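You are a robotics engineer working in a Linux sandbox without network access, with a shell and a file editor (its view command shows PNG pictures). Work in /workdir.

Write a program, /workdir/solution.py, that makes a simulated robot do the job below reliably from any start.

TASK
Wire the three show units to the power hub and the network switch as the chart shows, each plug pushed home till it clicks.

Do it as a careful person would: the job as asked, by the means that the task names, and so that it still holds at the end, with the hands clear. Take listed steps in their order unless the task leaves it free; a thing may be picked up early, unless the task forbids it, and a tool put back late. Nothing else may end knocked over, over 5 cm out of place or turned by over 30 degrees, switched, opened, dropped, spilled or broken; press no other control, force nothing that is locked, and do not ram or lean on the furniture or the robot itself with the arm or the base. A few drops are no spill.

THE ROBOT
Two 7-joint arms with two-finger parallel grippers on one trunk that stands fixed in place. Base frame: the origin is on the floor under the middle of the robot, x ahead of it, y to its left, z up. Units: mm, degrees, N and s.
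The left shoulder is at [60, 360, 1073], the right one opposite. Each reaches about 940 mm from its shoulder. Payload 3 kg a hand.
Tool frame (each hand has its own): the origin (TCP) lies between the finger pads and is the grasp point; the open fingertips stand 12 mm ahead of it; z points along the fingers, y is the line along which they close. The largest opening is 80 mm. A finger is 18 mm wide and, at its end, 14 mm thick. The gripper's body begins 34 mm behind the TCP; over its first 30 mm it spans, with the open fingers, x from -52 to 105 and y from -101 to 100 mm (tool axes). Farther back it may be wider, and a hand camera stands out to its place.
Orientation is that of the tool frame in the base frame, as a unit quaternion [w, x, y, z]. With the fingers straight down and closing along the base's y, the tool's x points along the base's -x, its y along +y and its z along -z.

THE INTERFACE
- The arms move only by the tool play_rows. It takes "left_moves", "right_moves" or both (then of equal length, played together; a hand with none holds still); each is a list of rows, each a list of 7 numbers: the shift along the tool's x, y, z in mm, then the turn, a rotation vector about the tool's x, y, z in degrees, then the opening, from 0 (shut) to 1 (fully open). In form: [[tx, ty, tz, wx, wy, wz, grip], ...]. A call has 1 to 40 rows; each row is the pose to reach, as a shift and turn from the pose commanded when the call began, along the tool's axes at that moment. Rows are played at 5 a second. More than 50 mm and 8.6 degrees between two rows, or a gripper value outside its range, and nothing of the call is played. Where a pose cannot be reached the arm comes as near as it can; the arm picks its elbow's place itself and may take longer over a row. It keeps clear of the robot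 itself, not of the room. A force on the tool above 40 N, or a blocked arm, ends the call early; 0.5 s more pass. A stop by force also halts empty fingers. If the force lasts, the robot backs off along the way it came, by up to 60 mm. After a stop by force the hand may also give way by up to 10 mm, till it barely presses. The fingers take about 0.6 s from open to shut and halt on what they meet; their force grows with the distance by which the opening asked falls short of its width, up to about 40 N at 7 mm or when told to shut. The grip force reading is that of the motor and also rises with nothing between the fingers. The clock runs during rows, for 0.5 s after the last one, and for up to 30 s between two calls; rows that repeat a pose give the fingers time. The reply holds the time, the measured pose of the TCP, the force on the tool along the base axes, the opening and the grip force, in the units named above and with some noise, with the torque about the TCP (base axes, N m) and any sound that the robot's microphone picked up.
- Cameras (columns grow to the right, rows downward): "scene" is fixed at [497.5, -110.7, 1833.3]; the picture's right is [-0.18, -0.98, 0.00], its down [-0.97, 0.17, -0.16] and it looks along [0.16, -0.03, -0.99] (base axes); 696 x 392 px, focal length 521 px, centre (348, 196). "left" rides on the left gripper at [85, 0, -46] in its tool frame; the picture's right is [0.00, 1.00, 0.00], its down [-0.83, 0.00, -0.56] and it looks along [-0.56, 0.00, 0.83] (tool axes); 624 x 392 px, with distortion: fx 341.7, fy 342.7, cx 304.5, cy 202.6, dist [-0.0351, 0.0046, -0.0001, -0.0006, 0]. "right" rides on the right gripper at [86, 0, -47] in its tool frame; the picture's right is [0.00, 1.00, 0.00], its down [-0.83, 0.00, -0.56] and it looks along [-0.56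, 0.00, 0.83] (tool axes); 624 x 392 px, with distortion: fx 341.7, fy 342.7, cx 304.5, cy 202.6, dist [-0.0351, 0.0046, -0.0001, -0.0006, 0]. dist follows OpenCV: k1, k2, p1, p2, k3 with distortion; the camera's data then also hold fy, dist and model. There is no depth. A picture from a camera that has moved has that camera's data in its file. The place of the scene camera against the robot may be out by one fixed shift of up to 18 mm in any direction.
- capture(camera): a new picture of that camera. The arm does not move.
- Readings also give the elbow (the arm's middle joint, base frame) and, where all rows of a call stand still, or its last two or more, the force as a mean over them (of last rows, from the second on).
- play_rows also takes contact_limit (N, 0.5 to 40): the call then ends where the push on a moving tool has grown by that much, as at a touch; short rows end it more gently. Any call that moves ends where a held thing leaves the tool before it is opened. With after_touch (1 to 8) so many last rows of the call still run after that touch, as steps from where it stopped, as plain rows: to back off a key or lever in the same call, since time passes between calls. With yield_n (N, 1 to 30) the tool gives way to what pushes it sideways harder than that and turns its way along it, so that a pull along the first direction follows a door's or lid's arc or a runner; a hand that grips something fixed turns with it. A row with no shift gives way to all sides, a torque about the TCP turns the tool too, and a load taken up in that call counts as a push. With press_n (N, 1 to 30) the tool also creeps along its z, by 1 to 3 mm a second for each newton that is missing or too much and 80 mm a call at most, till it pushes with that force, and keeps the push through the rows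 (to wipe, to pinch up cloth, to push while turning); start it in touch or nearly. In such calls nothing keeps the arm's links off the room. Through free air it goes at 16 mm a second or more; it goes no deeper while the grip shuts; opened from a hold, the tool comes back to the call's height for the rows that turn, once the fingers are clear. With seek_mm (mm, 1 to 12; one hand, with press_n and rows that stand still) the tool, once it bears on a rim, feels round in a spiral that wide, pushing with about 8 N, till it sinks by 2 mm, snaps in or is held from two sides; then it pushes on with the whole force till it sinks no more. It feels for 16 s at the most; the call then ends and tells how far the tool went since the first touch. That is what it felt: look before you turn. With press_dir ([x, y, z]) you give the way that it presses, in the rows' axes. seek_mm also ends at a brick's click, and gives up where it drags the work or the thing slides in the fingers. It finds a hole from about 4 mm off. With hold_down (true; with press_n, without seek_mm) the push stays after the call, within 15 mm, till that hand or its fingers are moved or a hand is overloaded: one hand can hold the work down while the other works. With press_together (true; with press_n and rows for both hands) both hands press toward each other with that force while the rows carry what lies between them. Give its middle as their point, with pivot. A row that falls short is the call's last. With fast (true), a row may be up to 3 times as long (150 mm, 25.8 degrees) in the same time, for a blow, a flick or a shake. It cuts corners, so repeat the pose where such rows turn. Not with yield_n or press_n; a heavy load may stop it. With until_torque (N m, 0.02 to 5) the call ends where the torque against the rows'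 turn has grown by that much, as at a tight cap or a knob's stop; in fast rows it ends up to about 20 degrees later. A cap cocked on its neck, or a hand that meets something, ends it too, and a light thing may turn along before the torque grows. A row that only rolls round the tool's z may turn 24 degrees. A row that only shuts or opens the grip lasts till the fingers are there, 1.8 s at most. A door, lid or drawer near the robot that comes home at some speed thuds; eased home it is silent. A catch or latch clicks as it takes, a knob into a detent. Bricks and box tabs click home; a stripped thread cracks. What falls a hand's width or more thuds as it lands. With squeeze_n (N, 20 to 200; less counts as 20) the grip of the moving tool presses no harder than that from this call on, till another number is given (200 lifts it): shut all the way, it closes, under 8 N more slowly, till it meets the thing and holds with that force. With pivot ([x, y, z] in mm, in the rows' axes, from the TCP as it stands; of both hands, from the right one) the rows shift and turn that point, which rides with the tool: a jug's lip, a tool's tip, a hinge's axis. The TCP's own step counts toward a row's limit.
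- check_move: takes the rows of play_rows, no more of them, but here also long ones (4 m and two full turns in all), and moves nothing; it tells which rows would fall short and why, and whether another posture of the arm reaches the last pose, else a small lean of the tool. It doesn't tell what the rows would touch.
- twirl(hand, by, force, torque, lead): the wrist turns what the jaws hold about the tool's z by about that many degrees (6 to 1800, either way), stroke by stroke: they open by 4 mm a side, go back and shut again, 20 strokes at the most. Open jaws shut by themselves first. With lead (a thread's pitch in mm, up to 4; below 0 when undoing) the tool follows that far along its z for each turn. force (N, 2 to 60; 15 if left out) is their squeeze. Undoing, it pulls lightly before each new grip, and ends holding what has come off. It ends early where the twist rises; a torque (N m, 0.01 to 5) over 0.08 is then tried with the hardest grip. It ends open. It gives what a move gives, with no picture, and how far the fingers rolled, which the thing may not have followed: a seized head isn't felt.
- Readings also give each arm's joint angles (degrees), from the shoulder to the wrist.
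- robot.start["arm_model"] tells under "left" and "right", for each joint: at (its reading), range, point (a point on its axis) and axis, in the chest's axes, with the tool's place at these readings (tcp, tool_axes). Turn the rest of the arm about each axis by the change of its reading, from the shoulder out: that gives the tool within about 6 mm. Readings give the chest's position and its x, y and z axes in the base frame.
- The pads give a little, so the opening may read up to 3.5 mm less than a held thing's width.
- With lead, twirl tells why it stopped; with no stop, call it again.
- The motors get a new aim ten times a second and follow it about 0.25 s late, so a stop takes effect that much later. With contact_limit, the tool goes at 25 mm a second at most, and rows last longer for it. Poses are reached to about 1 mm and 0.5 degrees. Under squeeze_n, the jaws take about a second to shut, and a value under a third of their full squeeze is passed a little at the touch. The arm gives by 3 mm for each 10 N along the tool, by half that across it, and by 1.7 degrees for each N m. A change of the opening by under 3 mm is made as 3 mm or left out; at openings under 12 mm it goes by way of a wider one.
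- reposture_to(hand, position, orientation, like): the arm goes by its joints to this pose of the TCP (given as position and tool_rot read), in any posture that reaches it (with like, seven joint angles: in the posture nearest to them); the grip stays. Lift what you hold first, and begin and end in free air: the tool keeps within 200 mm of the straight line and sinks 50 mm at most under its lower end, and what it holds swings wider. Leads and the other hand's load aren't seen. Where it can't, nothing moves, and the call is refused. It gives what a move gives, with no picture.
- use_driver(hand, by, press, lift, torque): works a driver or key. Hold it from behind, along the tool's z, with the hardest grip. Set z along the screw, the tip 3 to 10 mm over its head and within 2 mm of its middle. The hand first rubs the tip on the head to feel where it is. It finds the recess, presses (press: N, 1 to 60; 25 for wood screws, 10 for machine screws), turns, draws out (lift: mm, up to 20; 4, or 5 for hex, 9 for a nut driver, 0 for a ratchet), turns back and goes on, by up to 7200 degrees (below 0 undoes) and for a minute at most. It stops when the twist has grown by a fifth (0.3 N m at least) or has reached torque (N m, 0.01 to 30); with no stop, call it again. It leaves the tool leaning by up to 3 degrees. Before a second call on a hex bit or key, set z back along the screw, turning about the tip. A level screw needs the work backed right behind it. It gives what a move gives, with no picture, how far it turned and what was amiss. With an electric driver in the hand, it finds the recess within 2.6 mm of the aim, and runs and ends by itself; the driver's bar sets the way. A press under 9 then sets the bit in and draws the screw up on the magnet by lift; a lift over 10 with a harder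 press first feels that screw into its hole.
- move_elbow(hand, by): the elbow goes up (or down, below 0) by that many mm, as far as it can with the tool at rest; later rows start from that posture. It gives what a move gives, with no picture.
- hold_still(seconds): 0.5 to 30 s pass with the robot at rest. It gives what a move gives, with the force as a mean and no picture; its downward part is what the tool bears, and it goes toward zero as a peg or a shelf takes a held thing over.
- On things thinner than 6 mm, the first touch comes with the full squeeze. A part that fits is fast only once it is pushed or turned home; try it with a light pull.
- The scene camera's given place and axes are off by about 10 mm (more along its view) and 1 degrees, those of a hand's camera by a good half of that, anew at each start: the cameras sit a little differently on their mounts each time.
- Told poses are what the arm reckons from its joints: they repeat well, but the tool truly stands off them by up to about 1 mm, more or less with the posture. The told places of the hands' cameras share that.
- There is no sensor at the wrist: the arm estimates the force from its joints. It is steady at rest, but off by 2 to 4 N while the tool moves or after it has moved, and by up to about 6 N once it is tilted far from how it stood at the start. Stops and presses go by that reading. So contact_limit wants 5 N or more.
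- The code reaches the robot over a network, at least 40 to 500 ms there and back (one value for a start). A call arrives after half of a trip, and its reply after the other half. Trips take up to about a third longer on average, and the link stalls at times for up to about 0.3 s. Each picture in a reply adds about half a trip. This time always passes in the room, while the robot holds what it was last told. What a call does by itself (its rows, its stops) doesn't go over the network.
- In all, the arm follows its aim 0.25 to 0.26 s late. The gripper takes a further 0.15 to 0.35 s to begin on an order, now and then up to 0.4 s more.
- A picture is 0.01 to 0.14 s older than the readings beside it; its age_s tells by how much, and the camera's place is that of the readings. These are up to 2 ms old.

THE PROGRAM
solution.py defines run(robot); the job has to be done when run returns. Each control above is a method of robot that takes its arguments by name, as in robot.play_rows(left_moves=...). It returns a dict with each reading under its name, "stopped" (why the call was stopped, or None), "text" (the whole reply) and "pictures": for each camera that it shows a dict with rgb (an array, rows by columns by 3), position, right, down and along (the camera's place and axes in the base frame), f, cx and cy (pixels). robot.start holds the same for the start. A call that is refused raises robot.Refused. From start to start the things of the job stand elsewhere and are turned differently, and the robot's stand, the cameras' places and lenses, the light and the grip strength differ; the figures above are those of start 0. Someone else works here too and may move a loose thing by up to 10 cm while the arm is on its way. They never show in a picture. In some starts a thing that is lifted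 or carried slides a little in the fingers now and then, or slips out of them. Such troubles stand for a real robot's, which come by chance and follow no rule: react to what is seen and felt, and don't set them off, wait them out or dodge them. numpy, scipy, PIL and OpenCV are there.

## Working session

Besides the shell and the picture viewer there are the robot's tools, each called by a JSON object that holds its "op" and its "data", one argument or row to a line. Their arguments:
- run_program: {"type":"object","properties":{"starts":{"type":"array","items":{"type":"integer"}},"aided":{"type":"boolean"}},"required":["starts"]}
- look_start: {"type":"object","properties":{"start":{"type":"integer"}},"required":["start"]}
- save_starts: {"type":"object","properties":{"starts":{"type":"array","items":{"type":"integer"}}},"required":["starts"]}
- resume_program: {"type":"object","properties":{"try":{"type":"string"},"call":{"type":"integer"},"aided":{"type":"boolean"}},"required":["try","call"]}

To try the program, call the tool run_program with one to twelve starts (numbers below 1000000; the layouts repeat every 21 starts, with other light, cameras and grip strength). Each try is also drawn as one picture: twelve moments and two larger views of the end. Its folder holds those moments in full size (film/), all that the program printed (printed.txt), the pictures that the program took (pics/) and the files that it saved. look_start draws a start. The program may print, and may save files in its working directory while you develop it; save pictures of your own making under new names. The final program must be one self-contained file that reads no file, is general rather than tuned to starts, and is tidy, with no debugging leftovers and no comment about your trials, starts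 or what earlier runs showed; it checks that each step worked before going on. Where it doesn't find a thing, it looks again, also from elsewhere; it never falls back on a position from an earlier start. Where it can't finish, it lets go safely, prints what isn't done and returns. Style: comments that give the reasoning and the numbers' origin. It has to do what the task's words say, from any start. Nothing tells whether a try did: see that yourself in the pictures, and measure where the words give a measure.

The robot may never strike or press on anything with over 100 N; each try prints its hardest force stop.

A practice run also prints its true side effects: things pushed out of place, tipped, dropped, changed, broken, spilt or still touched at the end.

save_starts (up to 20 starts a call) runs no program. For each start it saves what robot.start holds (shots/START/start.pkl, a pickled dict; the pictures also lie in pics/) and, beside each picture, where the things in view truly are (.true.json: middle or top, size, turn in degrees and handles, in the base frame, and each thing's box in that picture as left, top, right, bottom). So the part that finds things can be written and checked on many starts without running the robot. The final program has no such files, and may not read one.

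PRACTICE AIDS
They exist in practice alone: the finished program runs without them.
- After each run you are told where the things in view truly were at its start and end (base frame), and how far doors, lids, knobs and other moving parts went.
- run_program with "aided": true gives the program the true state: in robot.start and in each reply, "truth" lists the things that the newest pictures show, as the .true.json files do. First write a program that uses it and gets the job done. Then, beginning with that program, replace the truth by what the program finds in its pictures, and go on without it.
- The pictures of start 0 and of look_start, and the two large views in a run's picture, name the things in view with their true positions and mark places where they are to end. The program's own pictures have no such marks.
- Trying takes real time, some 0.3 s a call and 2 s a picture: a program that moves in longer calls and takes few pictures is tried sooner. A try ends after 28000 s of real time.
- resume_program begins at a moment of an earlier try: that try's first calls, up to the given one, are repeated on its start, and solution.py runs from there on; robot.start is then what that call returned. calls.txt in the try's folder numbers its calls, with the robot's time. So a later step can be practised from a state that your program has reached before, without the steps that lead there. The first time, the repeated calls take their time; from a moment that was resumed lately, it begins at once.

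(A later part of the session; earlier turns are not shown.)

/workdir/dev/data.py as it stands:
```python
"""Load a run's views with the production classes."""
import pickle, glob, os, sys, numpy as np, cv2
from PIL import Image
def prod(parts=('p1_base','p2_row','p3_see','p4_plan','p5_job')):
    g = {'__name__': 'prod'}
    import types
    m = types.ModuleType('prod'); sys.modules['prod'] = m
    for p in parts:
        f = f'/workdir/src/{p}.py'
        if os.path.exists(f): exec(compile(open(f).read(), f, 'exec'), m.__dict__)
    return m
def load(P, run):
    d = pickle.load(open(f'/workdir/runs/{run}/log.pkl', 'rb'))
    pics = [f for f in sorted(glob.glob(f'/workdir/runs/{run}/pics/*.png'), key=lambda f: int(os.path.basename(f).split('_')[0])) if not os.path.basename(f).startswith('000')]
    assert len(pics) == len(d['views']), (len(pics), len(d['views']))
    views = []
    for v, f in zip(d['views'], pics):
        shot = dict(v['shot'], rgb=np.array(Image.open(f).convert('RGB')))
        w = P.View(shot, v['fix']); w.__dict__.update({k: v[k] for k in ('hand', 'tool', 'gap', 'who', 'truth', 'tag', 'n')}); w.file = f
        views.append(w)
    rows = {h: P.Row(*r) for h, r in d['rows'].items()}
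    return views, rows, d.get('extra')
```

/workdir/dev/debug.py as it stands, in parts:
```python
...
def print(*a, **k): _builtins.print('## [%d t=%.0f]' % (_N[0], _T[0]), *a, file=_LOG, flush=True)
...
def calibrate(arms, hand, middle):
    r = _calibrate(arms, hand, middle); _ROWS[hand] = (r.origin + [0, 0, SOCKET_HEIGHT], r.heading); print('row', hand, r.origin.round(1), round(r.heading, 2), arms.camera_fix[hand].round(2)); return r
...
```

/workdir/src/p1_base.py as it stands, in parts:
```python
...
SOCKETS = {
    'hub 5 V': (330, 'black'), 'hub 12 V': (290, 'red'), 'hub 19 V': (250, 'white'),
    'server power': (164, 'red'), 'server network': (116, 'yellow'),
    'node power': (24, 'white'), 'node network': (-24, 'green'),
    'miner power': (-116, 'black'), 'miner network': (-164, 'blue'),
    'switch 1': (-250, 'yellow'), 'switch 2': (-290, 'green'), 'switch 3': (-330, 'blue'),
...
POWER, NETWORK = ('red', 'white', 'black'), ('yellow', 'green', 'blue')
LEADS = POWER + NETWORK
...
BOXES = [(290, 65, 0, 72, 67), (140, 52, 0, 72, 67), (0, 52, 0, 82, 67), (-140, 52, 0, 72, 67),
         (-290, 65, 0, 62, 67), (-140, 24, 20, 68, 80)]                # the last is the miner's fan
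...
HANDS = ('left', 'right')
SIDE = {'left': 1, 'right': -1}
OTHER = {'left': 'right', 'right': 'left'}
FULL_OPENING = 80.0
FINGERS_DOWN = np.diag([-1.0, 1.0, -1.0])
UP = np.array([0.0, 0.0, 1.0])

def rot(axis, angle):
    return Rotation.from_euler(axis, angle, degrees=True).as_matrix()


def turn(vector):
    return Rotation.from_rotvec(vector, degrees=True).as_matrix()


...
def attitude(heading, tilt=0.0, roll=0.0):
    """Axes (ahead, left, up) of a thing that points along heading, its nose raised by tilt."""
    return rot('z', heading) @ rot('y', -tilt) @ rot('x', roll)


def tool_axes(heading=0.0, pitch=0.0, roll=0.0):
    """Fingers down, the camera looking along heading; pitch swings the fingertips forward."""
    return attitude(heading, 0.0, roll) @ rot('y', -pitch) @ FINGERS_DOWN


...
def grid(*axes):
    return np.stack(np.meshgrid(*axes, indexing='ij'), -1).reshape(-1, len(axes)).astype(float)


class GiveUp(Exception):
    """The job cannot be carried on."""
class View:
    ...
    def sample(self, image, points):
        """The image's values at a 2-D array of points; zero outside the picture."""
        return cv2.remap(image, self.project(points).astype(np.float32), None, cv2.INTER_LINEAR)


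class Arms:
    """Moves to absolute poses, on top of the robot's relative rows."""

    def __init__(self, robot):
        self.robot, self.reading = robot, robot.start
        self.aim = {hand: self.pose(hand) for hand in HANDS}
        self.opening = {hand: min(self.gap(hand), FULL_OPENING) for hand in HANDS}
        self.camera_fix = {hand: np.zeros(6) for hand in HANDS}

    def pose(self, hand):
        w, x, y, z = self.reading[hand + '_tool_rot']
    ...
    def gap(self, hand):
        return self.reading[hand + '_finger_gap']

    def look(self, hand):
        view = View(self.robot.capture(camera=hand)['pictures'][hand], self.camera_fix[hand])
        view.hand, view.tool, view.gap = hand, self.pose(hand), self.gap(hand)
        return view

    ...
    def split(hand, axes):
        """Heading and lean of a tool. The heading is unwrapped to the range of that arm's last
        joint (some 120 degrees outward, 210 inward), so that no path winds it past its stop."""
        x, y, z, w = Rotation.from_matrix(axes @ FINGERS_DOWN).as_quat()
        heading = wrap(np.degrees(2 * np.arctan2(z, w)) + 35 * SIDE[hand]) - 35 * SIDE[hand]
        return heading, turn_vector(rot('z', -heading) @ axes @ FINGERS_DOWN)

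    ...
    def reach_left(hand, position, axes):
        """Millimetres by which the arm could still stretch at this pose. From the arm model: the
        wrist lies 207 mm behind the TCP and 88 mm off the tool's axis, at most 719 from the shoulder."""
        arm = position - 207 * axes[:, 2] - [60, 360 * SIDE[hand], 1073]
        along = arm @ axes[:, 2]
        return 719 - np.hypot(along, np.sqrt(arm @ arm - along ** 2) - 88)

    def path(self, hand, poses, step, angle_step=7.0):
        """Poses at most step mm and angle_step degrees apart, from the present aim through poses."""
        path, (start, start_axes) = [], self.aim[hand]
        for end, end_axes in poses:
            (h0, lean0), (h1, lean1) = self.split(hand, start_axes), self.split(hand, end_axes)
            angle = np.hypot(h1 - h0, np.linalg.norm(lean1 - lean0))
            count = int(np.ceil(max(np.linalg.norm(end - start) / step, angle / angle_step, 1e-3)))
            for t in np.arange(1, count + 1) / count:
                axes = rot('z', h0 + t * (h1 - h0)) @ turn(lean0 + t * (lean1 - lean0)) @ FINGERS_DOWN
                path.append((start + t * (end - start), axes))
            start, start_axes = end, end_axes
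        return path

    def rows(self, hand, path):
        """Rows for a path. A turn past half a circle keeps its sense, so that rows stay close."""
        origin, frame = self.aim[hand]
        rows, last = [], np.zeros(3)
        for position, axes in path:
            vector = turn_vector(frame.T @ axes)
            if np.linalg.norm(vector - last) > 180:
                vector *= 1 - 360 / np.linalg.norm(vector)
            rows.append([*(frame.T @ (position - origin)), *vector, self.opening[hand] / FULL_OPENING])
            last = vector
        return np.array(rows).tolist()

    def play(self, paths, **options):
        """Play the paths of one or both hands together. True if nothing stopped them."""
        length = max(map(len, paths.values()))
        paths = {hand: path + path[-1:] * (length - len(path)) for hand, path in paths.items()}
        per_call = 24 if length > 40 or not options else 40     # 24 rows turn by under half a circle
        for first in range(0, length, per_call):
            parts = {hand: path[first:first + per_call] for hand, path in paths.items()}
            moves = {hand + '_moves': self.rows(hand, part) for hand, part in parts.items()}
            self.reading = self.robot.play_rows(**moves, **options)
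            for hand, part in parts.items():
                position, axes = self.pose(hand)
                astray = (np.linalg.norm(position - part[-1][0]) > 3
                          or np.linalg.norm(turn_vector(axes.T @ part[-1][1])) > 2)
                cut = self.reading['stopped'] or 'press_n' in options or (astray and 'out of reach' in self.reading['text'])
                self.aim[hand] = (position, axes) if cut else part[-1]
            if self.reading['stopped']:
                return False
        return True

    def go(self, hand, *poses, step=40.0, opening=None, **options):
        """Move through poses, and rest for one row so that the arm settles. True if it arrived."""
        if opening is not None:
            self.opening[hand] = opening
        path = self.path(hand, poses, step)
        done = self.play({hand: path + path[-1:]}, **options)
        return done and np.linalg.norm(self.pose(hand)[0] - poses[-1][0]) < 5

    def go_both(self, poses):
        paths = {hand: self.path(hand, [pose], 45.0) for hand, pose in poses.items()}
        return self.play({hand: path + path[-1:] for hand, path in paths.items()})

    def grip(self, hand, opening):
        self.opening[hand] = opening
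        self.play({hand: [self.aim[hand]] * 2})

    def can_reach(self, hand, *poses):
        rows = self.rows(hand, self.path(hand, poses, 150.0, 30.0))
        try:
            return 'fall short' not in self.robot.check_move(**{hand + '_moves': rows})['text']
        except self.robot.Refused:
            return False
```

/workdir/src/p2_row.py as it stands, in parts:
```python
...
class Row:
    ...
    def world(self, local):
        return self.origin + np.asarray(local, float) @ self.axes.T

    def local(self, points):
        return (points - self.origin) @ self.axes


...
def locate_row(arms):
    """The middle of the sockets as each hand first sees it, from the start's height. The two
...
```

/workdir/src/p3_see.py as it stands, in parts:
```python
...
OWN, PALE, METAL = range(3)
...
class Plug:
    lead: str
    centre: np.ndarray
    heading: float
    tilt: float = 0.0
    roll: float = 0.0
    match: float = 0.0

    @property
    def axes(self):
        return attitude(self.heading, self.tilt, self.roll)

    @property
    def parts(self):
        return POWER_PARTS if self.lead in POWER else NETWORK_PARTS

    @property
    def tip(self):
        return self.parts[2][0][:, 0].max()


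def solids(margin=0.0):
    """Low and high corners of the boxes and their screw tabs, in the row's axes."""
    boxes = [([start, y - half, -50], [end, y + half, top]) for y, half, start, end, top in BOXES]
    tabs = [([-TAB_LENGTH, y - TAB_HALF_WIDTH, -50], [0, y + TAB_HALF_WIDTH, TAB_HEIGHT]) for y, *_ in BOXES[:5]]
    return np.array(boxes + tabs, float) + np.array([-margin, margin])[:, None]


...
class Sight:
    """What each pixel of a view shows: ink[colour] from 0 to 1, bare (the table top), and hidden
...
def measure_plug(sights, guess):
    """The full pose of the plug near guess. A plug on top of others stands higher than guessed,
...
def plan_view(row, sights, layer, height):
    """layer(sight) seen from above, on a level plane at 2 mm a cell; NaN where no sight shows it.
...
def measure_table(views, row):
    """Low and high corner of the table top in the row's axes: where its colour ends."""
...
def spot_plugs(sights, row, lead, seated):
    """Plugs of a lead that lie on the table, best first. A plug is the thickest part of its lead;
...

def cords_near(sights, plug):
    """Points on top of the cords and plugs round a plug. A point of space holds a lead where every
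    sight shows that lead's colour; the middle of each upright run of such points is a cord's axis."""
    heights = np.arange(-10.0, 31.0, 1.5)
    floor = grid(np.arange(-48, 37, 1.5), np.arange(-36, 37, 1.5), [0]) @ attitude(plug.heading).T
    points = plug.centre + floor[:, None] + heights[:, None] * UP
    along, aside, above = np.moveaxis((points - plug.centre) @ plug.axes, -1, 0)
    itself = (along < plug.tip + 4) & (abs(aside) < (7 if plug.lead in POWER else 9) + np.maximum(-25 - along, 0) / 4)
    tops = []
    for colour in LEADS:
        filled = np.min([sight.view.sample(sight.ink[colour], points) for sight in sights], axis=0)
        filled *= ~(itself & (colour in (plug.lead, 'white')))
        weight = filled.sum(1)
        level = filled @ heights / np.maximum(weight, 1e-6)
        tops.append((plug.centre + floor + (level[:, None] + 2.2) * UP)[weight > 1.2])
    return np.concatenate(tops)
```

View /workdir/v/a.png

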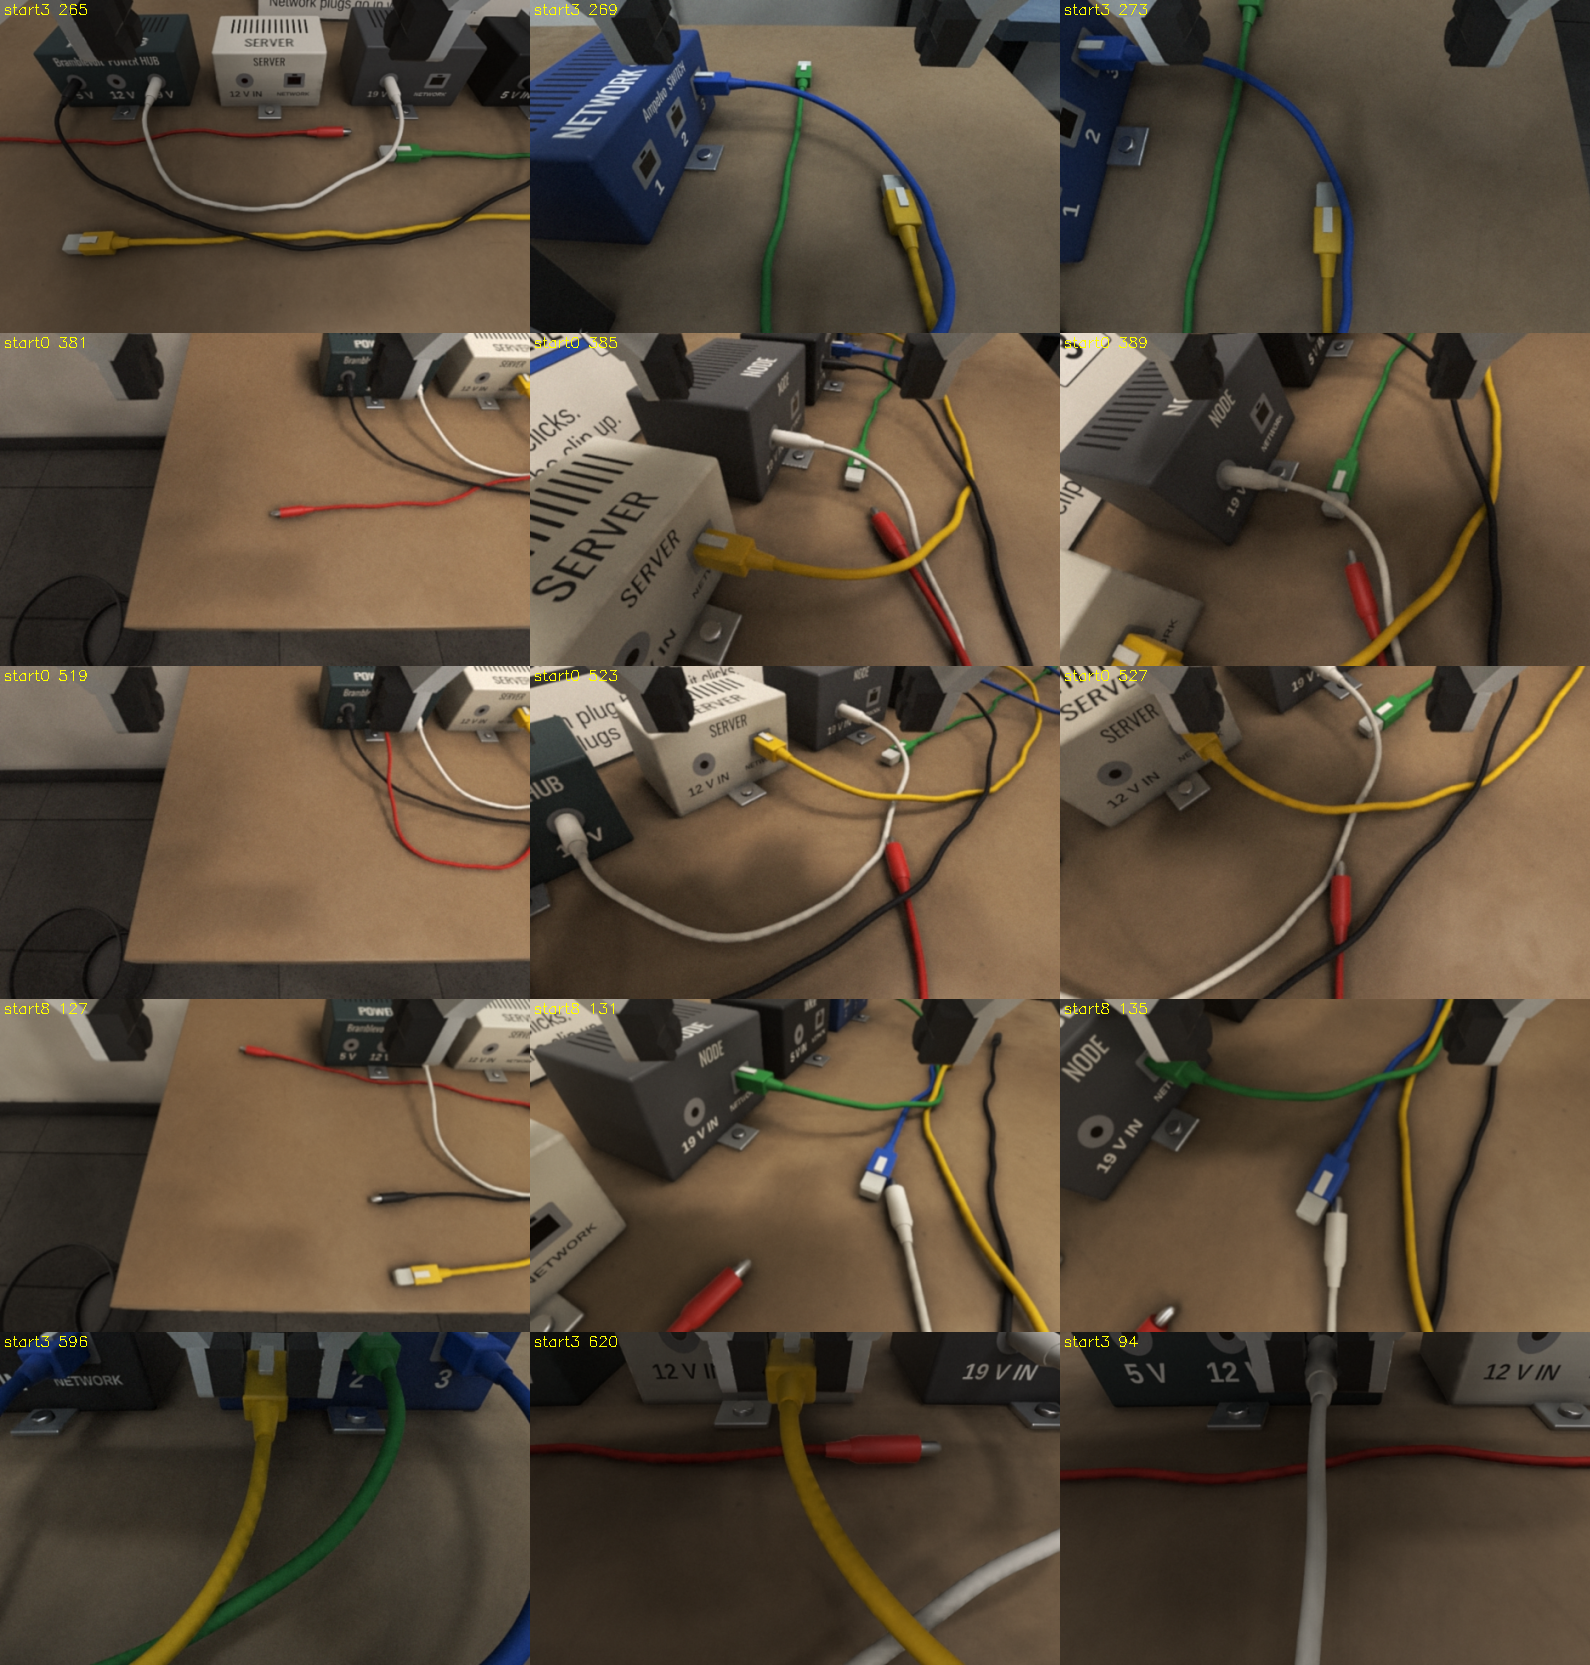

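```bash
cd /workdir && python3 - <<'EOF'
s=open('src/p1_base.py').read()
s=s.replace('''def rot(axis, angle):
    return Rotation.from_euler(axis, angle, degrees=True).as_matrix()
''','''def rot(axis, angle):
    i, j = {'x': (1, 2), 'y': (2, 0), 'z': (0, 1)}[axis]
    matrix, cos, sin = np.eye(3), np.cos(np.radians(angle)), np.sin(np.radians(angle))
    matrix[i, i], matrix[i, j], matrix[j, i], matrix[j, j] = cos, -sin, sin, cos
    return matrix
''')
s=s.replace('''    """Moves to absolute poses, on top of the robot's relative rows."""
''','''    """Moves to absolute poses, on top of the robot's relative rows. Each call starts afresh from
    the measured pose, so errors do not add up; a long move ends within a few mm, a short one within 1."""
''')
s=s.replace("        self.aim = {hand: self.pose(hand) for hand in HANDS}\n","")
s=s.replace("from the present aim through poses","from the present one through poses")
s=s.replace("[], self.aim[hand]","[], self.pose(hand)").replace("origin, frame = self.aim[hand]","origin, frame = self.pose(hand)")
a=s.index("            for hand, part in parts.items():\n                position, axes = self.pose(hand)"); b=s.index("            if self.reading['stopped']:\n                return False")
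s=s[:a]+s[b:]
s=s.replace('''            parts = {hand: path[first:first + per_call] for hand, path in paths.items()}
            moves = {hand + '_moves': self.rows(hand, part) for hand, part in parts.items()}
''','''            moves = {hand + '_moves': self.rows(hand, path[first:first + per_call]) for hand, path in paths.items()}
''')
s=s.replace("np.linalg.norm(self.pose(hand)[0] - poses[-1][0]) < 5","np.linalg.norm(self.pose(hand)[0] - poses[-1][0]) < 8")
s=s.replace('''    def grip(self, hand, opening):
        self.opening[hand] = opening
        self.play({hand: [self.aim[hand]] * 2})
''','''    def grip(self, hand, opening, deeper=0.0):
        """Set the fingers' opening, after going deeper along them."""
        rows = [[0, 0, deeper, 0, 0, 0, gap / FULL_OPENING] for gap in (self.opening[hand], opening, opening)]
        self.opening[hand] = opening
        self.reading = self.robot.play_rows(**{hand + '_moves': rows})
''')
open('src/p1_base.py','w').write(s)

s=open('src/p3_see.py').read()
s=s[:s.index("def cords_near")]+'''def agreement(sights, colour, points):
    """How far all sights that show a point find a colour there; 0 where fewer than two show it."""
    inks, shown = [], 0
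    for sight in sights:
        clear = sight.view.sample((~sight.hidden).astype(np.float32), points)
        inks.append(np.maximum(sight.view.sample(sight.ink[colour], points), 1 - clear))
        shown = shown + clear
    return np.min(inks, axis=0) * (shown > 1.5)


def trace_cord(sights, plug, table):
    """The cord behind a plug, as pieces 6 mm apart: distance from the plug's middle, and the piece as
    a plug-like pose. Each piece takes the direction that best suits the next 18 mm."""
    evidence = [np.ascontiguousarray(sight.evidence(plug.lead)[..., OWN], np.float32) for sight in sights]
    bends = grid(np.arange(-20, 21, 2.5), np.arange(-15, 16, 5))
    point, heading, tilt, pieces = plug.centre - 22 * plug.axes[:, 0], plug.heading, plug.tilt, []
    for distance in range(28, 130, 6):
        ways = np.array([attitude(heading + aside, tilt + up)[:, 0] for aside, up in bends])
        probes = point - ways[:, None] * np.arange(3, 19, 3)[:, None]
        probes[..., 2] = np.maximum(probes[..., 2], table + 1.5)
        votes = sum(sight.view.sample(each, probes).mean(1) for sight, each in zip(sights, evidence))
        best = np.argmax(votes - 0.01 * abs(bends).sum(1) - 0.01 * abs(tilt + bends[:, 1]))
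        if votes[best] < 0.3:
            break
        point, heading, tilt = probes[best, 1], heading + bends[best, 0], tilt + bends[best, 1]
        pieces.append((distance, Plug(plug.lead, point, heading, 0.0, plug.roll)))
    return pieces


def other_cords(sights, plug, behind):
    """Points along the middle of other leads' cords round a plug, to behind mm behind it. A point of
    space holds a cord where all sights agree; the middle of each upright run of them is taken."""
    heights = np.arange(-10.0, 33.0, 1.5)
    floor = grid(np.arange(-behind, 37, 2), np.arange(-behind / 2 - 10, behind / 2 + 11, 1.5), [0]) @ attitude(plug.heading).T
    points = plug.centre + floor[:, None] + heights[:, None] * UP
    along, aside, _ = np.moveaxis((points - plug.centre) @ plug.axes, -1, 0)
    own_pale = (along > -16) & (along < plug.tip + 6) & (abs(aside) < (5 if plug.lead in POWER else 9))
    cords = []
    for colour in set(LEADS) - {plug.lead}:
        filled = agreement(sights, colour, points) * ~(own_pale & (colour in ('white', 'black')))
        weight = filled.sum(1)
        cords.append((plug.centre + floor + np.outer(filled @ heights / np.maximum(weight, 1e-6), UP))[weight > 1.5])
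    return np.concatenate(cords)
'''
open('src/p3_see.py','w').write(s)
EOF
cat > src/p4_plan.py <<'EOF'

# ----------------------------------------------------------------------------- planning a grasp
FINGERTIP = 12.0                # ahead of the TCP
CARRY_HEIGHT = 85.0             # of the TCP: hand, camera and plug then pass over the boxes
CORD = 4.4                      # thickness of a cord (3.8 for power, 4.7 for network)


def hand_outline(gap):
    """Points of a hand that can meet the table or a box, in tool axes: the tapering fingers, the
    rail they run on, the body above it, a block at its front and the camera at its back."""
    fingers = [grid([-9, 9], [-out, -gap / 2, gap / 2, out], [z])
               for z, out in zip(np.linspace(FINGERTIP, -34, 6), np.linspace(14, 26, 6) + gap / 2)]
    return np.concatenate(fingers + [grid([-24, 24], np.linspace(-101, 101, 81), [-34.5]),
                                     grid([-33, 33], np.linspace(-101, 101, 21), [-42]),
                                     grid([-52], [-25, 0, 25], [-45]), grid([70, 88, 105], [-17, 17], [-34])])


def free_run(row, position, axes, outline, boxes=solids(1.5)):
    """How far a hand can go on along its fingers: till it meets the table or a screw tab, and till it
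    meets a box. Below 0, it is too deep already."""
    points, way = row.local(position + outline @ axes.T), axes[:, 2] @ row.axes + 1e-9
    crossings = (boxes[:, :, None] - points) / way
    enter, leave = crossings.min(1).max(-1), crossings.max(1).min(-1)
    runs = np.where(enter < leave, enter, np.inf).min(1)
    return min(runs[len(BOXES):].min(), np.min(points[:, 2] / -way[2])), runs[:len(BOXES)].min()


def strain(hand, position, axes, spare=2.0):
    """A cost for poses near the arm's full stretch or its last joint's stop; infinite beyond them.
    A swing of the elbow takes that joint's place for some 35 degrees."""
    azimuth = np.degrees(np.arctan2(position[1] - 360 * SIDE[hand], position[0] - 60))
    outward = SIDE[hand] * (Arms.split(hand, axes)[0] - azimuth)
    reach, excess = Arms.reach_left(hand, position, axes) - spare, max(outward - 115, -200 - outward, 0)
    return np.inf if reach < 0 or excess > 35 else max(20 - reach, 0) / 8 + excess / 8


@dataclass
class Hold:
    """How a plug sits in a hand: its middle and its axes, in tool axes."""
    centre: np.ndarray
    axes: np.ndarray

    def tool_for(self, centre, axes):
        tool = axes @ self.axes.T
        return centre - tool @ self.centre, tool


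def hold_of(plug, position, axes):
    """The hold after a tool at this pose has shut. The pads centre the plug and turn its nearest
    faces flat to them; its place and slope along the pads stay as they were."""
    ahead = axes.T @ plug.axes[:, 0]
    upright = FINGERS_DOWN @ rot('y', np.degrees(np.arctan2(ahead[2], -ahead[0])))
    return Hold(axes.T @ (plug.centre - position) * [1, 0, 1], upright @ rot('x', 90 * plug.quarters))


def at_socket(row, socket, hold, tip_before, above=0.0, lean=np.eye(3)):
    """The tool's pose when the held plug's tip is tip_before mm before its socket."""
    axes, tip = row.axes @ lean, row.sockets[socket] - tip_before * row.axes[:, 0] + above * UP
    return hold.tool_for(tip - Plug(SOCKETS[socket][1], None, 0).tip * axes[:, 0], axes)


@dataclass
class Grasp:
    hand: str
    plug: Plug                  # as it will lie to the hand; taken by its cord, it comes out straight
    position: np.ndarray
    axes: np.ndarray
    width: float                # of what is gripped
    opening: float
    depth: float                # by which the fingertips pass its axis
    direct: bool                # good enough to push the plug home with
    cost: float

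    def back(self, distance):
        return self.position - distance * self.axes[:, 2], self.axes


def plan_grasps(row, hand, plug, socket, along, cords=np.zeros((0, 3)), plugs=np.zeros((0, 3))):
    """Ways for a hand to take a plug, along mm ahead of its middle. The hand may lean about the plug
    to clear the boxes, and its fingers may stand on other cords, but not on other plugs; both cost
    depth. A round plug holds while the pads reach about to its axis, a square one with less."""
    if along < -25:
        width, height, firm, least = CORD, CORD, np.inf, 1.0
    elif plug.lead in POWER:
        width, height, firm, least = 10.2, 10.2, 0.5, -1.8
    else:
        width, height, firm, least = *((11.5, 14.0) if plug.quarters % 2 else (14.0, 11.5)), -1.2, -3.5
    outline, point, grasps = hand_outline(width), plug.centre + along * plug.axes[:, 0], []
    pressed = cords * [1, 1, 0] + (row.table + CORD) * UP
    for pitch, side in product((10, 16, 22, 4, 0, -8, -16), (1, -1)):
        for roll in side * np.array([0, 4, 8, 11, 14, 16, 18, 20, 22, 25])[side < 0:]:
            slant = np.radians(abs(roll - plug.roll + 90 * plug.quarters)) if width > 11 else 0.0
            axes = attitude(plug.heading, plug.tilt, roll) @ rot('y', -pitch) @ FINGERS_DOWN
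            level = point - FINGERTIP * axes[:, 2]                  # the fingertips at the plug's axis
            opening = max(width * np.cos(slant) + height * np.sin(slant) + 7, 13.0)
            depth, box_run = free_run(row, level, axes, outline)
            depth = unhindered = min(depth, 7.0)
            for tops in (pressed, plugs):
                x, y, z = ((tops - level) @ axes).T
                depth = min(depth, z[(abs(x) < 10.5) & (abs(y) < opening / 2 + 15.5)].min(initial=99) - FINGERTIP)
            x, y, _ = ((cords - level) @ axes).T                    # a raised cord would be caught, too
            caught = np.sum((abs(x) < 10) & (abs(y) < opening / 2) & (cords[:, 2] > max(row.table + 6.5, point[2]))) > 3
            if depth < least or box_run < depth or slant > 0.5 or caught:
                continue
            position = level + depth * axes[:, 2]
            cost = (strain(hand, position, axes) + 0.5 * max(3.5 - depth, 0) + 0.04 * abs(pitch - 10)
                    + 0.04 * abs(roll) + 0.04 * abs(along + 3))
            home = np.inf
            if depth >= firm and -8 < along < -2 and pitch > 0 and not plug.quarters:
                home = strain(hand, *at_socket(row, socket, hold_of(plug, position, axes), -10), spare=8)
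            if cost < np.inf:
                grasps.append(Grasp(hand, plug, position, axes, width, opening, depth, home < np.inf, cost + min(home, 10)))
            if depth == unhindered:                                 # leaning further gains nothing
                break
    return grasps


def lead_sockets(lead):
    """A lead's two sockets, the left one first."""
    return [name for name, (_, colour) in SOCKETS.items() if colour == lead]


def lead_length(lead):
    """From plug to plug; as measured, 145 mm more than lies between its sockets and 355 at least."""
    left, right = (SOCKETS[name][0] for name in lead_sockets(lead))
    return max(left - right + 145.0, 355.0)


def final_loop(lead):
    """Where a lead will lie when both its plugs are in, in the row's axes: an arch 135 mm deep."""
    left, right = (SOCKETS[name][0] for name in lead_sockets(lead))
    angles = np.linspace(0, np.pi, 80)
    return np.stack([-30 - 105 * np.sin(angles) ** 0.7, (left + right) / 2 + (left - right) / 2 * np.cos(angles)], -1)
EOF
python3 - <<'EOF'
s=open('/workdir/src/p3_see.py').read()
s=s.replace('''    @property
    def parts(self):''','''    @property
    def quarters(self):
        """Quarter turns about its axis away from clip up."""
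        return round(self.roll / 90)

    @property
    def parts(self):''')
open('/workdir/src/p3_see.py','w').write(s)
EOF
cat > src/p5_job.py <<'EOF'

# -------------------------------------------------------------------------------- doing the job
@dataclass
class Step:
    """A plug to take with a hand. far: the lead's other plug, or where it is thought to be."""
    cost: float
    hand: str
    plug: Plug
    socket: str
    far: np.ndarray
    drag: bool = False


class Job:
    def __init__(self, robot):
        self.arms = Arms(robot)
        self.rows, self.table, self.sights, self.loose = {}, None, [], {}
        self.seated = set()
        self.setbacks = dict.fromkeys(LEADS, 0)
        self.missed = []                    # plugs that could not be taken as they lay

    # ---- looking
    def over_table(self, hand, outward, before=204.0, above=207.0, pitch=-5.0):
        """From this pose the camera takes in the table from its front edge to the boxes."""
        row = self.rows[hand]
        return row.world([-before, outward * SIDE[hand], above]), tool_axes(row.heading, pitch)

    def park(self, hand):
        pose = self.over_table(hand, 425)
        if np.linalg.norm(self.arms.pose(hand)[0] - pose[0]) > 20:
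            self.arms.go(hand, pose, step=48, opening=FULL_OPENING)

    def find_sockets(self):
        middles = locate_row(self.arms)
        for hand in HANDS:
            self.arms.go(OTHER[hand], (middles[hand] + [-240, -440 * SIDE[hand], 200], tool_axes()))
            self.rows[hand] = calibrate(self.arms, hand, middles[hand])

    def picture_table(self, **pose):
        """Four sights of the table; the hand that is nearer the middle looks there first."""
        views, inner = [], min(HANDS, key=lambda h: abs(self.rows[h].local(self.arms.pose(h)[0])[1]))
        self.arms.opening = dict.fromkeys(HANDS, FULL_OPENING)
        for hand in (inner, OTHER[inner]):
            self.arms.go_both({hand: self.over_table(hand, 140, **pose), OTHER[hand]: self.over_table(OTHER[hand], 425, **pose)})
            views += [self.arms.look(each) for each in HANDS]
        if self.table is None:
            self.table = measure_table(views, self.rows['left'])
        return [Sight(view, self.rows[view.hand], self.table) for view in views]

    def seated_plug(self, hand, socket):
        """A plug that is home: the front of its body is flush with the box."""
        row, lead = self.rows[hand], SOCKETS[socket][1]
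        return Plug(lead, row.sockets[socket] - (12.5 if lead in POWER else 10.5) * row.axes[:, 0], row.heading)

    def survey(self):
        """Find the loose plugs of the unfinished leads. If one is not seen clearly, the table is looked
        at from a second place."""
        seated = [self.seated_plug('left', name).centre for name in self.seated]
        wanted = {lead: len(set(lead_sockets(lead)) - self.seated) for lead in LEADS}
        self.sights = []
        for pose in ({}, dict(before=150.0, above=170.0, pitch=4.0)):
            self.sights += self.picture_table(**pose)
            self.loose = {lead: spot_plugs(self.sights, self.rows['left'], lead, seated)[:count]
                          for lead, count in wanted.items() if count}
            if all(sum(plug.match > 0.25 for plug in plugs) == wanted[lead] for lead, plugs in self.loose.items()):
                break

    def look_closely(self, hand, plug, stands):
        """Sights of a plug from stands: ahead of it, to its left, above it, and the hand's pitch."""
        row, sights = self.rows[hand], []
        places = plug.centre + np.array(stands)[:, :3] @ attitude(plug.heading).T
        # Kept before the faces, the camera sees past the boxes and the hand stays off the chart.
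        places[:2] -= max(row.local(places[:2])[:, 0].max() + 15, 0) * row.axes[:, 0]
        places -= np.outer(np.maximum(row.local(places)[:, 0] + 15, 0), row.axes[:, 0])
        for place, (*_, pitch) in zip(places, stands):
            axes = tool_axes(plug.heading, pitch)
            outward = (place - [60, 360 * SIDE[hand], 0]) * [1, 1, 0]
            lean = turn(3 * np.cross(outward, UP) / np.linalg.norm(outward))
            for _ in range(8):                          # leaning away from the shoulder adds reach
                if self.arms.reach_left(hand, place, axes) < 15:
                    axes = lean @ axes
            self.arms.go(hand, (place, axes), step=48)
            sights.append(Sight(self.arms.look(hand), row, self.table))
        return sights

    def lead_map(self, lead):
        """Where a lead lies, seen from above by any sight; and the cells."""
        maps, cells = plan_view(self.rows['left'], self.sights, lambda sight: sight.ink[lead] * ~sight.hidden, 3)
        return (np.nan_to_num(maps) > 0.5).astype(np.uint8), cells

    def clearance(self, lead):
        """For each cell of the table: the distance to other leads, boxes and edges; and the cells."""
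        def other_leads(sight):
            own = cv2.dilate(sight.ink[lead], np.ones((13, 13)))
            return np.max([ink for colour, ink in sight.ink.items() if colour != lead], axis=0) * (1 - own) * ~sight.hidden

        taken, cells = plan_view(self.rows['left'], self.sights, other_leads, 3)
        shown, _ = plan_view(self.rows['left'], self.sights, lambda sight: ~sight.hidden, 3)
        free = (np.nan_to_num(taken).max(0) < 0.5) & (np.nan_to_num(shown).max(0) > 0.5)
        return 2 * cv2.distanceTransform(free.astype(np.uint8), cv2.DIST_L2, 5), cells

    def lying_on(self, lead):
        """The other unfinished leads that cross over a lead: they fill the breaks in its colour."""
        own = self.lead_map(lead)[0]
        breaks = np.array([cv2.morphologyEx(each, cv2.MORPH_CLOSE, np.ones((3, 15))) for each in own]) > own
        return [other for other in self.loose if other != lead and np.sum(breaks & (self.lead_map(other)[0] > 0)) >= 3]

    # ---- choosing
    def misses(self, plug):
        return sum(other.lead == plug.lead and np.linalg.norm(other.centre - plug.centre) < 15 for other in self.missed)

    def best_hand(self, plug, socket):
        """Cost and hand of the best grasp, as far as the survey tells; None if there is none."""
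        for along in (-3, 8, -40):
            options = [(grasp.cost, hand) for hand in HANDS if plug.centre[1] * SIDE[hand] > -180
                       for grasp in plan_grasps(self.rows[hand], hand, plug, socket, along)]
            if options:
                return min(options)
        return None

    def choose(self):
        """The next step. A lead that is begun is finished first. Else that lead is taken which lies
        nearest the boxes, on top and clear of others, and whose arch will cover the fewest plugs. Of
        its plugs the harder goes first, while the lead is still free; if that one cannot be taken,
        the lead is drawn out by the other."""
        row, steps = self.rows['left'], []
        for lead, ends in self.loose.items():
            sockets = [name for name in lead_sockets(lead) if name not in self.seated]
            ends = sorted(ends, key=lambda plug: -row.local(plug.centre)[1])
            fixed = [row.sockets[name] for name in lead_sockets(lead) if name in self.seated]
            options = []
            for plug, socket in zip(ends, sockets):
                far = fixed + [end.centre for end in ends if end is not plug] + [plug.centre - lead_length(lead) * plug.axes[:, 0]]
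                best = self.best_hand(plug, socket) or (fixed and (20.0, HANDS[int(plug.centre[1] < 0)]))
                if best and (self.misses(plug) < 2 or fixed):
                    options.append(Step(*best, plug, socket, far[0]))
            if not options:
                continue
            step = max(options, key=lambda option: option.cost)
            step.drag = len(options) < len(sockets)
            room, cells = self.clearance(lead)
            crowding = sum(max(24 - room.flat[np.argmin(np.linalg.norm(cells - row.local(plug.centre), axis=-1))], 0) for plug in ends)
            covered = sum(np.linalg.norm(final_loop(lead) - row.local(plug.centre)[:2], axis=1).min() < 28
                          for other, plugs in self.loose.items() if other != lead for plug in plugs)
            step.cost = (max(self.setbacks[lead] - 2, 0) * 4 - 20 * len(fixed) + crowding / 10 + 1.5 * covered
                         + 2 * len(self.lying_on(lead)) - max(row.local(plug.centre)[0] for plug in ends) / 15)
            steps.append(step)
        return min(steps, key=lambda step: step.cost, default=None)

    def find_grasp(self, step):
        """Measure the plug and choose how to take it: by its body if that can be done, else by its
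        cord. After a miss at the same place, the next best way is tried."""
        hand, row, socket = step.hand, self.rows[step.hand], step.socket
        sights = self.look_closely(hand, step.plug, [(-5, 55, 100, 12), (-5, -55, 100, 12), (55, 0, 85, -18)])
        plug = measure_plug(sights, step.plug)
        print('measured', plug)
        if plug is None or plug.match < 0.25:
            return None
        step.plug = plug
        others = [other for others in self.loose.values() for other in others if np.linalg.norm(other.centre - plug.centre) > 8 or other.lead != plug.lead]
        others += [self.seated_plug(hand, name) for name in self.seated]
        tops = np.concatenate([np.zeros((0, 3))] + [other.centre + grid(np.arange(-18, 22, 3), [-4, 0, 4], [5]) @ other.axes.T for other in others])

        def first_in_reach(grasps):
            grasps.sort(key=lambda grasp: grasp.cost)
            return next((grasp for grasp in grasps[:8] if self.arms.can_reach(hand, grasp.back(60), grasp.back(0))), None)

        grasp = None
        if self.misses(plug) % 3 < 2:
            cords = other_cords(sights, plug, 40)
            grasp = first_in_reach([grasp for along in (-3, -7, 4, 10, -13) for grasp in plan_grasps(row, hand, plug, socket, along, cords, tops)])
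        if grasp is None or (not grasp.direct and grasp.depth < 0 and self.misses(plug)):
            sights += self.look_closely(hand, plug, [(-75, 55, 100, 12), (-75, -55, 100, 12)])
            cords, grasps = other_cords(sights, plug, 135), []
            for distance, piece in trace_cord(sights, plug, row.table)[1::2]:
                piece.centre = piece.centre + distance * piece.axes[:, 0]
                grasps += plan_grasps(row, hand, piece, socket, -distance, cords, tops)
            grasp = first_in_reach(grasps) or grasp
        return grasp

    def clear_spot(self, step, hold, taut_from=None):
        """The tool's pose for laying the plug where it will be easy to take: away from the boxes
        and other leads, not far off, in line with its cord and within the cord's reach."""
        row, plug = self.rows[step.hand], step.plug
        room, cells = self.clearance(plug.lead)
        places, room = row.world(cells[::3, ::3].reshape(-1, 3) * [1, 1, 0]) + 6 * UP, room[::3, ::3].ravel()
        before = -row.local(places)[:, 0]
        anchor, span = (plug.centre - 220 * plug.axes[:, 0], 220) if taut_from is None else (taut_from, lead_length(plug.lead) - 20)
        costs = (np.linalg.norm(places - plug.centre, axis=1) / 30 + np.maximum(36 - room, 0) / 2
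                 + abs(np.linalg.norm(places - anchor, axis=1) - span) / 25
                 + np.maximum(120 - before, 0) / 4 + np.maximum(before + self.table[0, 0] + 50, 0) / 4)
        if self.seated & set(lead_sockets(plug.lead)):
            costs += np.maximum(np.linalg.norm(places - step.far, axis=1) - lead_length(plug.lead) + 40, 0)
        inserters = [hand for hand in HANDS if strain(hand, row.sockets[step.socket] - [15, 0, -8], tool_axes(0, 16), 8) < np.inf]
        best, usable = (np.inf, None), np.flatnonzero((room > 10) & (before > 70))
        for i in usable[np.argsort(costs[usable])[:900:3]]:
            heading = np.degrees(np.arctan2(*(places[i] - anchor)[1::-1]))
            pose = hold.tool_for(places[i], attitude(heading, 0, 90 * plug.quarters))
            if free_run(row, *pose, hand_outline(24))[1] > 2 and row.local(pose[0])[0] > self.table[0, 0] + 20:
                later = min([strain(hand, places[i], tool_axes(heading, 10)) for hand in inserters] + [9])
                best = min(best, (costs[i] + 2 * strain(step.hand, *pose) + 2 * later, pose), key=lambda option: option[0])
        return best[1]

    # ---- handling
    def holds(self, grasp):
        """The gap reads up to 2 mm under a plug's width; a second cord in the grip adds 3 or more."""
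        return -2.8 < self.arms.gap(grasp.hand) - grasp.width < 1.2

    def let_go(self, hand, opening=24.0):
        self.arms.grip(hand, opening)
        position, axes = self.arms.pose(hand)
        position = position - 30 * axes[:, 2]
        self.arms.go(hand, (position, axes), (position + max(self.rows[hand].table + 110 - position[2], 0) * UP, axes))

    def pick(self, grasp):
        """Take the plug and lift it. Returns its hold, or None with the hand empty and clear. The
        fingers go down slowly till they touch, and shut with a slight press, to get all the depth."""
        arms, hand = self.arms, grasp.hand
        arms.go(hand, grasp.back(60), grasp.back(35), opening=grasp.opening)
        arms.go(hand, grasp.back(13), step=8)
        arms.go(hand, grasp.back(0), step=2.5, contact_limit=8)
        short = (grasp.position - arms.pose(hand)[0]) @ grasp.axes[:, 2]
        if short < 5:
            arms.grip(hand, 0.0, deeper=np.clip(short + 0.5, 0.5, 2.5))
            hold = hold_of(grasp.plug, *arms.pose(hand))
            if self.holds(grasp):
                lifted = grasp.back(45)[0] * [1, 1, 0] + (self.rows[hand].table + CARRY_HEIGHT) * UP
                arms.go(hand, grasp.back(45), (lifted, tool_axes(grasp.plug.heading, 10)), step=15)
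                if self.holds(grasp):
                    return hold
        self.let_go(hand, grasp.opening)
        return None

    def lay_down(self, hand, pose):
        """Lower the plug till it or a finger meets the table, and let go."""
        position, axes = pose
        position = position + min(free_run(self.rows[hand], position, axes, hand_outline(22))[0], 0) * axes[:, 2]
        self.arms.go(hand, (position + 55 * UP, axes), step=20, contact_limit=14)
        position = self.arms.pose(hand)[0] * [1, 1, 0] + position[2] * UP
        self.arms.go(hand, (position + 12 * UP, axes), step=15)
        self.arms.go(hand, (position + UP, axes), step=2.5, contact_limit=7)
        self.let_go(hand)

    def turn_over(self, hand, plug, pose):
        """Roll a network plug toward clip up and let it tip off the fingers onto its next face.
        At 65 degrees the end of the hand's rail is just above the table."""
        row = self.rows[hand]
        axes = turn(-65 * np.sign(plug.roll) * attitude(Arms.split(hand, pose[1])[0])[:, 0]) @ pose[1]
        position = pose[0] * [1, 1, 0] + (row.table + 7 - (hand_outline(FULL_OPENING) @ axes.T)[:, 2].min()) * UP
        self.arms.go(hand, (position + 15 * UP, pose[1]), (position + 15 * UP, axes), step=15)
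        self.arms.go(hand, (position, axes), step=4, contact_limit=12)
        self.let_go(hand, 50.0)

    def draw_out(self, step, hold):
        """Pull the lead toward the robot till its far plug lies some 140 mm before the boxes. The
        hand goes out over the table's edge, and to the side by what a long lead needs beyond that."""
        row, hand, plug = self.rows[step.hand], step.hand, step.plug
        far, near = row.local(step.far), row.local(plug.centre)
        side = np.sign(near[1] - far[1])
        far = np.array([-140, far[1] + 50 * side, 6])
        out, up = 230.0, 130.0
        aside = np.sqrt(max((lead_length(plug.lead) - 15) ** 2 - out ** 2 - up ** 2, 0))
        axes = attitude(row.heading + side * 100, 0, 90 * plug.quarters)
        self.arms.go(hand, hold.tool_for(row.world(far + [-out, side * aside, up]), axes), step=20, contact_limit=14)
        return row.world(far)

    def push_home(self, grasp, hold, socket):
        """Bring the plug to its socket and push till it clicks; 27 N is more than the stiffer network
        plugs take. The robot feels for the hole itself. A plug that sticks in it is rocked a little."""
        arms, hand, row = self.arms, grasp.hand, self.rows[grasp.hand]
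        arrived = arms.go(hand, at_socket(row, socket, hold, 25, 40), at_socket(row, socket, hold, 12), step=20, contact_limit=14)
        if arrived and self.holds(grasp):
            arms.look(hand)
            arms.go(hand, at_socket(row, socket, hold, 1.5), step=4, contact_limit=10)
            push = dict(press_n=27, press_dir=(arms.pose(hand)[1].T @ row.axes[:, 0]).tolist())
            arms.play({hand: [arms.pose(hand)] * 5}, seek_mm=5, **push)
            if 'snap' not in arms.reading['text'] and self.holds(grasp):
                before = (at_socket(row, socket, hold, 0)[0] - arms.pose(hand)[0]) @ row.axes[:, 0]
                leans = [np.eye(3)] * 4 + [turn([0, 4 * np.cos(a), 2 * np.sin(a)]) for a in np.linspace(0, 4 * np.pi, 16)]
                arms.play({hand: [at_socket(row, socket, hold, before, lean=lean) for lean in leans + [np.eye(3)] * 4]}, **push)
            if 'snap' in arms.reading['text']:
                return True
        position, axes = arms.pose(hand)
        position = position - 25 * row.axes[:, 0]
        arms.go(hand, (position, axes), (position + 40 * UP, axes), step=10)
        return False

    def carry_out(self, step):
        """One step. True if it went as planned."""
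        hand, seen = step.hand, step.plug
        self.park(OTHER[hand])
        grasp = self.find_grasp(step)
        print('grasp', grasp)
        hold = grasp and self.pick(grasp)
        if hold is None:
            self.missed += [seen] * (1 if grasp else 2)
            return False
        self.missed = []
        taut_from = self.draw_out(step, hold) if step.drag else None
        if grasp.direct and not step.drag and self.push_home(grasp, hold, step.socket):
            self.seated.add(step.socket)
            self.let_go(hand, 22.0)
            return True
        pose = self.clear_spot(step, hold, taut_from)
        if not self.holds(grasp) or pose is None:
            self.let_go(hand)
        elif step.plug.quarters and not step.drag:
            self.turn_over(hand, step.plug, pose)
        else:
            self.lay_down(hand, pose)
        return False

    def wire(self):
        self.find_sockets()
        for _ in range(MAX_STEPS):
            if len(self.seated) == len(SOCKETS):
                return
            self.survey()
            step = self.choose()
            print('step', step)
            if step is None:
                raise GiveUp('no plug that is left can be taken')
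            if not self.carry_out(step):
                self.setbacks[step.plug.lead] += 1


MAX_STEPS = 24


def run(robot):
    job = Job(robot)
    try:
        job.wire()
    except GiveUp as reason:
        print('Stopped:', reason)
    if len(job.rows) == 2:
        job.picture_table()
    print('Not plugged in:', ', '.join(name for name in SOCKETS if name not in job.seated))
EOF
cat > dev/t8.py <<'EOF'
import sys,time; sys.path[:0]=['/workdir','/workdir/dev']
from data import *; from tools_mont import mont
P=prod()
np.set_printoptions(precision=1,suppress=True)
for s in (0,2,6,8,9,10,17,18):
    views,rows,_=load(P,f'008_start{s}')
    J=P.Job.__new__(P.Job); J.rows=rows; J.seated=set(); J.setbacks=dict.fromkeys(P.LEADS,0); J.missed=[]
    O=[v for v in views if v.tag=='over']; J.table=P.measure_table(O,rows['left']); J.sights=[P.Sight(v,rows[v.hand],J.table) for v in O]
    J.loose={l:P.spot_plugs(J.sights,rows['left'],l,[])[:2] for l in P.LEADS}
    t=time.time(); st=J.choose(); print(s,f'{time.time()-t:.1f}s',st.hand,st.plug.lead,st.plug.centre,st.socket,st.drag, {l[:3]:[o[:3] for o in J.lying_on(l)] for l in P.LEADS if J.lying_on(l)})
    o=[]
    for l,ends in J.loose.items():
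        for p,so in zip(sorted(ends,key=lambda p:-p.centre[1]),P.lead_sockets(l)):
            b=J.best_hand(p,so); o.append(f'{l[:3]}:'+(f'{b[1][0]}{b[0]:.1f}' if b else 'NONE'))
    print('   ',' '.join(o))
EOF
python3 dev/t8.py
```

```text
0 3.6s left red [757.8 -28.5 744.4] server power False {'whi': ['blu'], 'bla': ['whi'], 'gre': ['yel'], 'blu': ['whi']}
    red:l0.0 red:l12.8 whi:l13.2 whi:l2.7 bla:l0.0 bla:r0.4 yel:r1.3 yel:r13.9 gre:r13.8 gre:r0.4 blu:r0.4 blu:r0.4
2 2.8s right green [ 772.1 -375.5  744.9] switch 2 False {'whi': ['bla', 'blu'], 'blu': ['whi']}
    red:l0.0 red:l13.2 whi:l0.0 whi:l0.0 bla:l0.0 bla:r0.2 yel:l0.0 yel:r0.2 gre:r4.4 gre:r14.2 blu:l14.7 blu:r0.2
6 2.8s left red [754.4 119.8 745.2] server power False {'whi': ['blu'], 'bla': ['whi'], 'yel': ['gre'], 'gre': ['yel'], 'blu': ['whi']}
    red:l0.0 red:l12.8 whi:l0.0 whi:l0.0 bla:l0.0 bla:r0.2 yel:l0.4 yel:NONE gre:l14.2 gre:r0.2 blu:r0.2 blu:r0.2
8 2.7s left red [734.   98.3 744.9] server power False {'whi': ['blu'], 'bla': ['gre'], 'yel': ['whi'], 'gre': ['whi'], 'blu': ['gre']}
    red:l11.8 red:l12.4 whi:l0.0 whi:l0.0 bla:l0.0 bla:r0.1 yel:l0.0 yel:r1.2 gre:r0.1 gre:r3.0 blu:r0.1 blu:r0.1
9 3.0s right blue [ 662.2 -384.4  744.6] switch 3 True {'whi': ['bla', 'gre', 'blu'], 'bla': ['whi'], 'gre': ['whi'], 'blu': ['whi']}
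    red:l0.0 red:l12.8 whi:l0.0 whi:l0.0 bla:l2.1 bla:r0.1 yel:l2.8 yel:r0.1 gre:r0.1 gre:r0.1 blu:NONE blu:r0.1
10 2.8s left red [755.2  25.8 744.6] server power False {'whi': ['blu'], 'bla': ['whi'], 'blu': ['whi']}
    red:l0.0 red:l12.8 whi:l0.0 whi:l12.0 bla:l0.0 bla:r0.1 yel:l0.0 yel:r0.1 gre:r3.0 gre:r0.1 blu:r0.1 blu:r0.1
17 3.6s left red [699.2 124.8 745.6] server power False {'whi': ['blu'], 'gre': ['whi'], 'blu': ['whi']}
    red:l0.0 red:l1.5 whi:l0.0 whi:l0.0 bla:l0.0 bla:r0.4 yel:NONE yel:r14.1 gre:l2.0 gre:r0.0 blu:NONE blu:r0.0
18 3.0s left red [756.9   9.4 745.4] server power False {'whi': ['blu'], 'bla': ['whi'], 'yel': ['blu']}
    red:l0.0 red:l13.2 whi:l0.0 whi:l11.4 bla:l0.0 bla:r0.1 yel:l0.0 yel:r0.1 gre:r13.3 gre:r0.1 blu:r0.1 blu:r0.1
```

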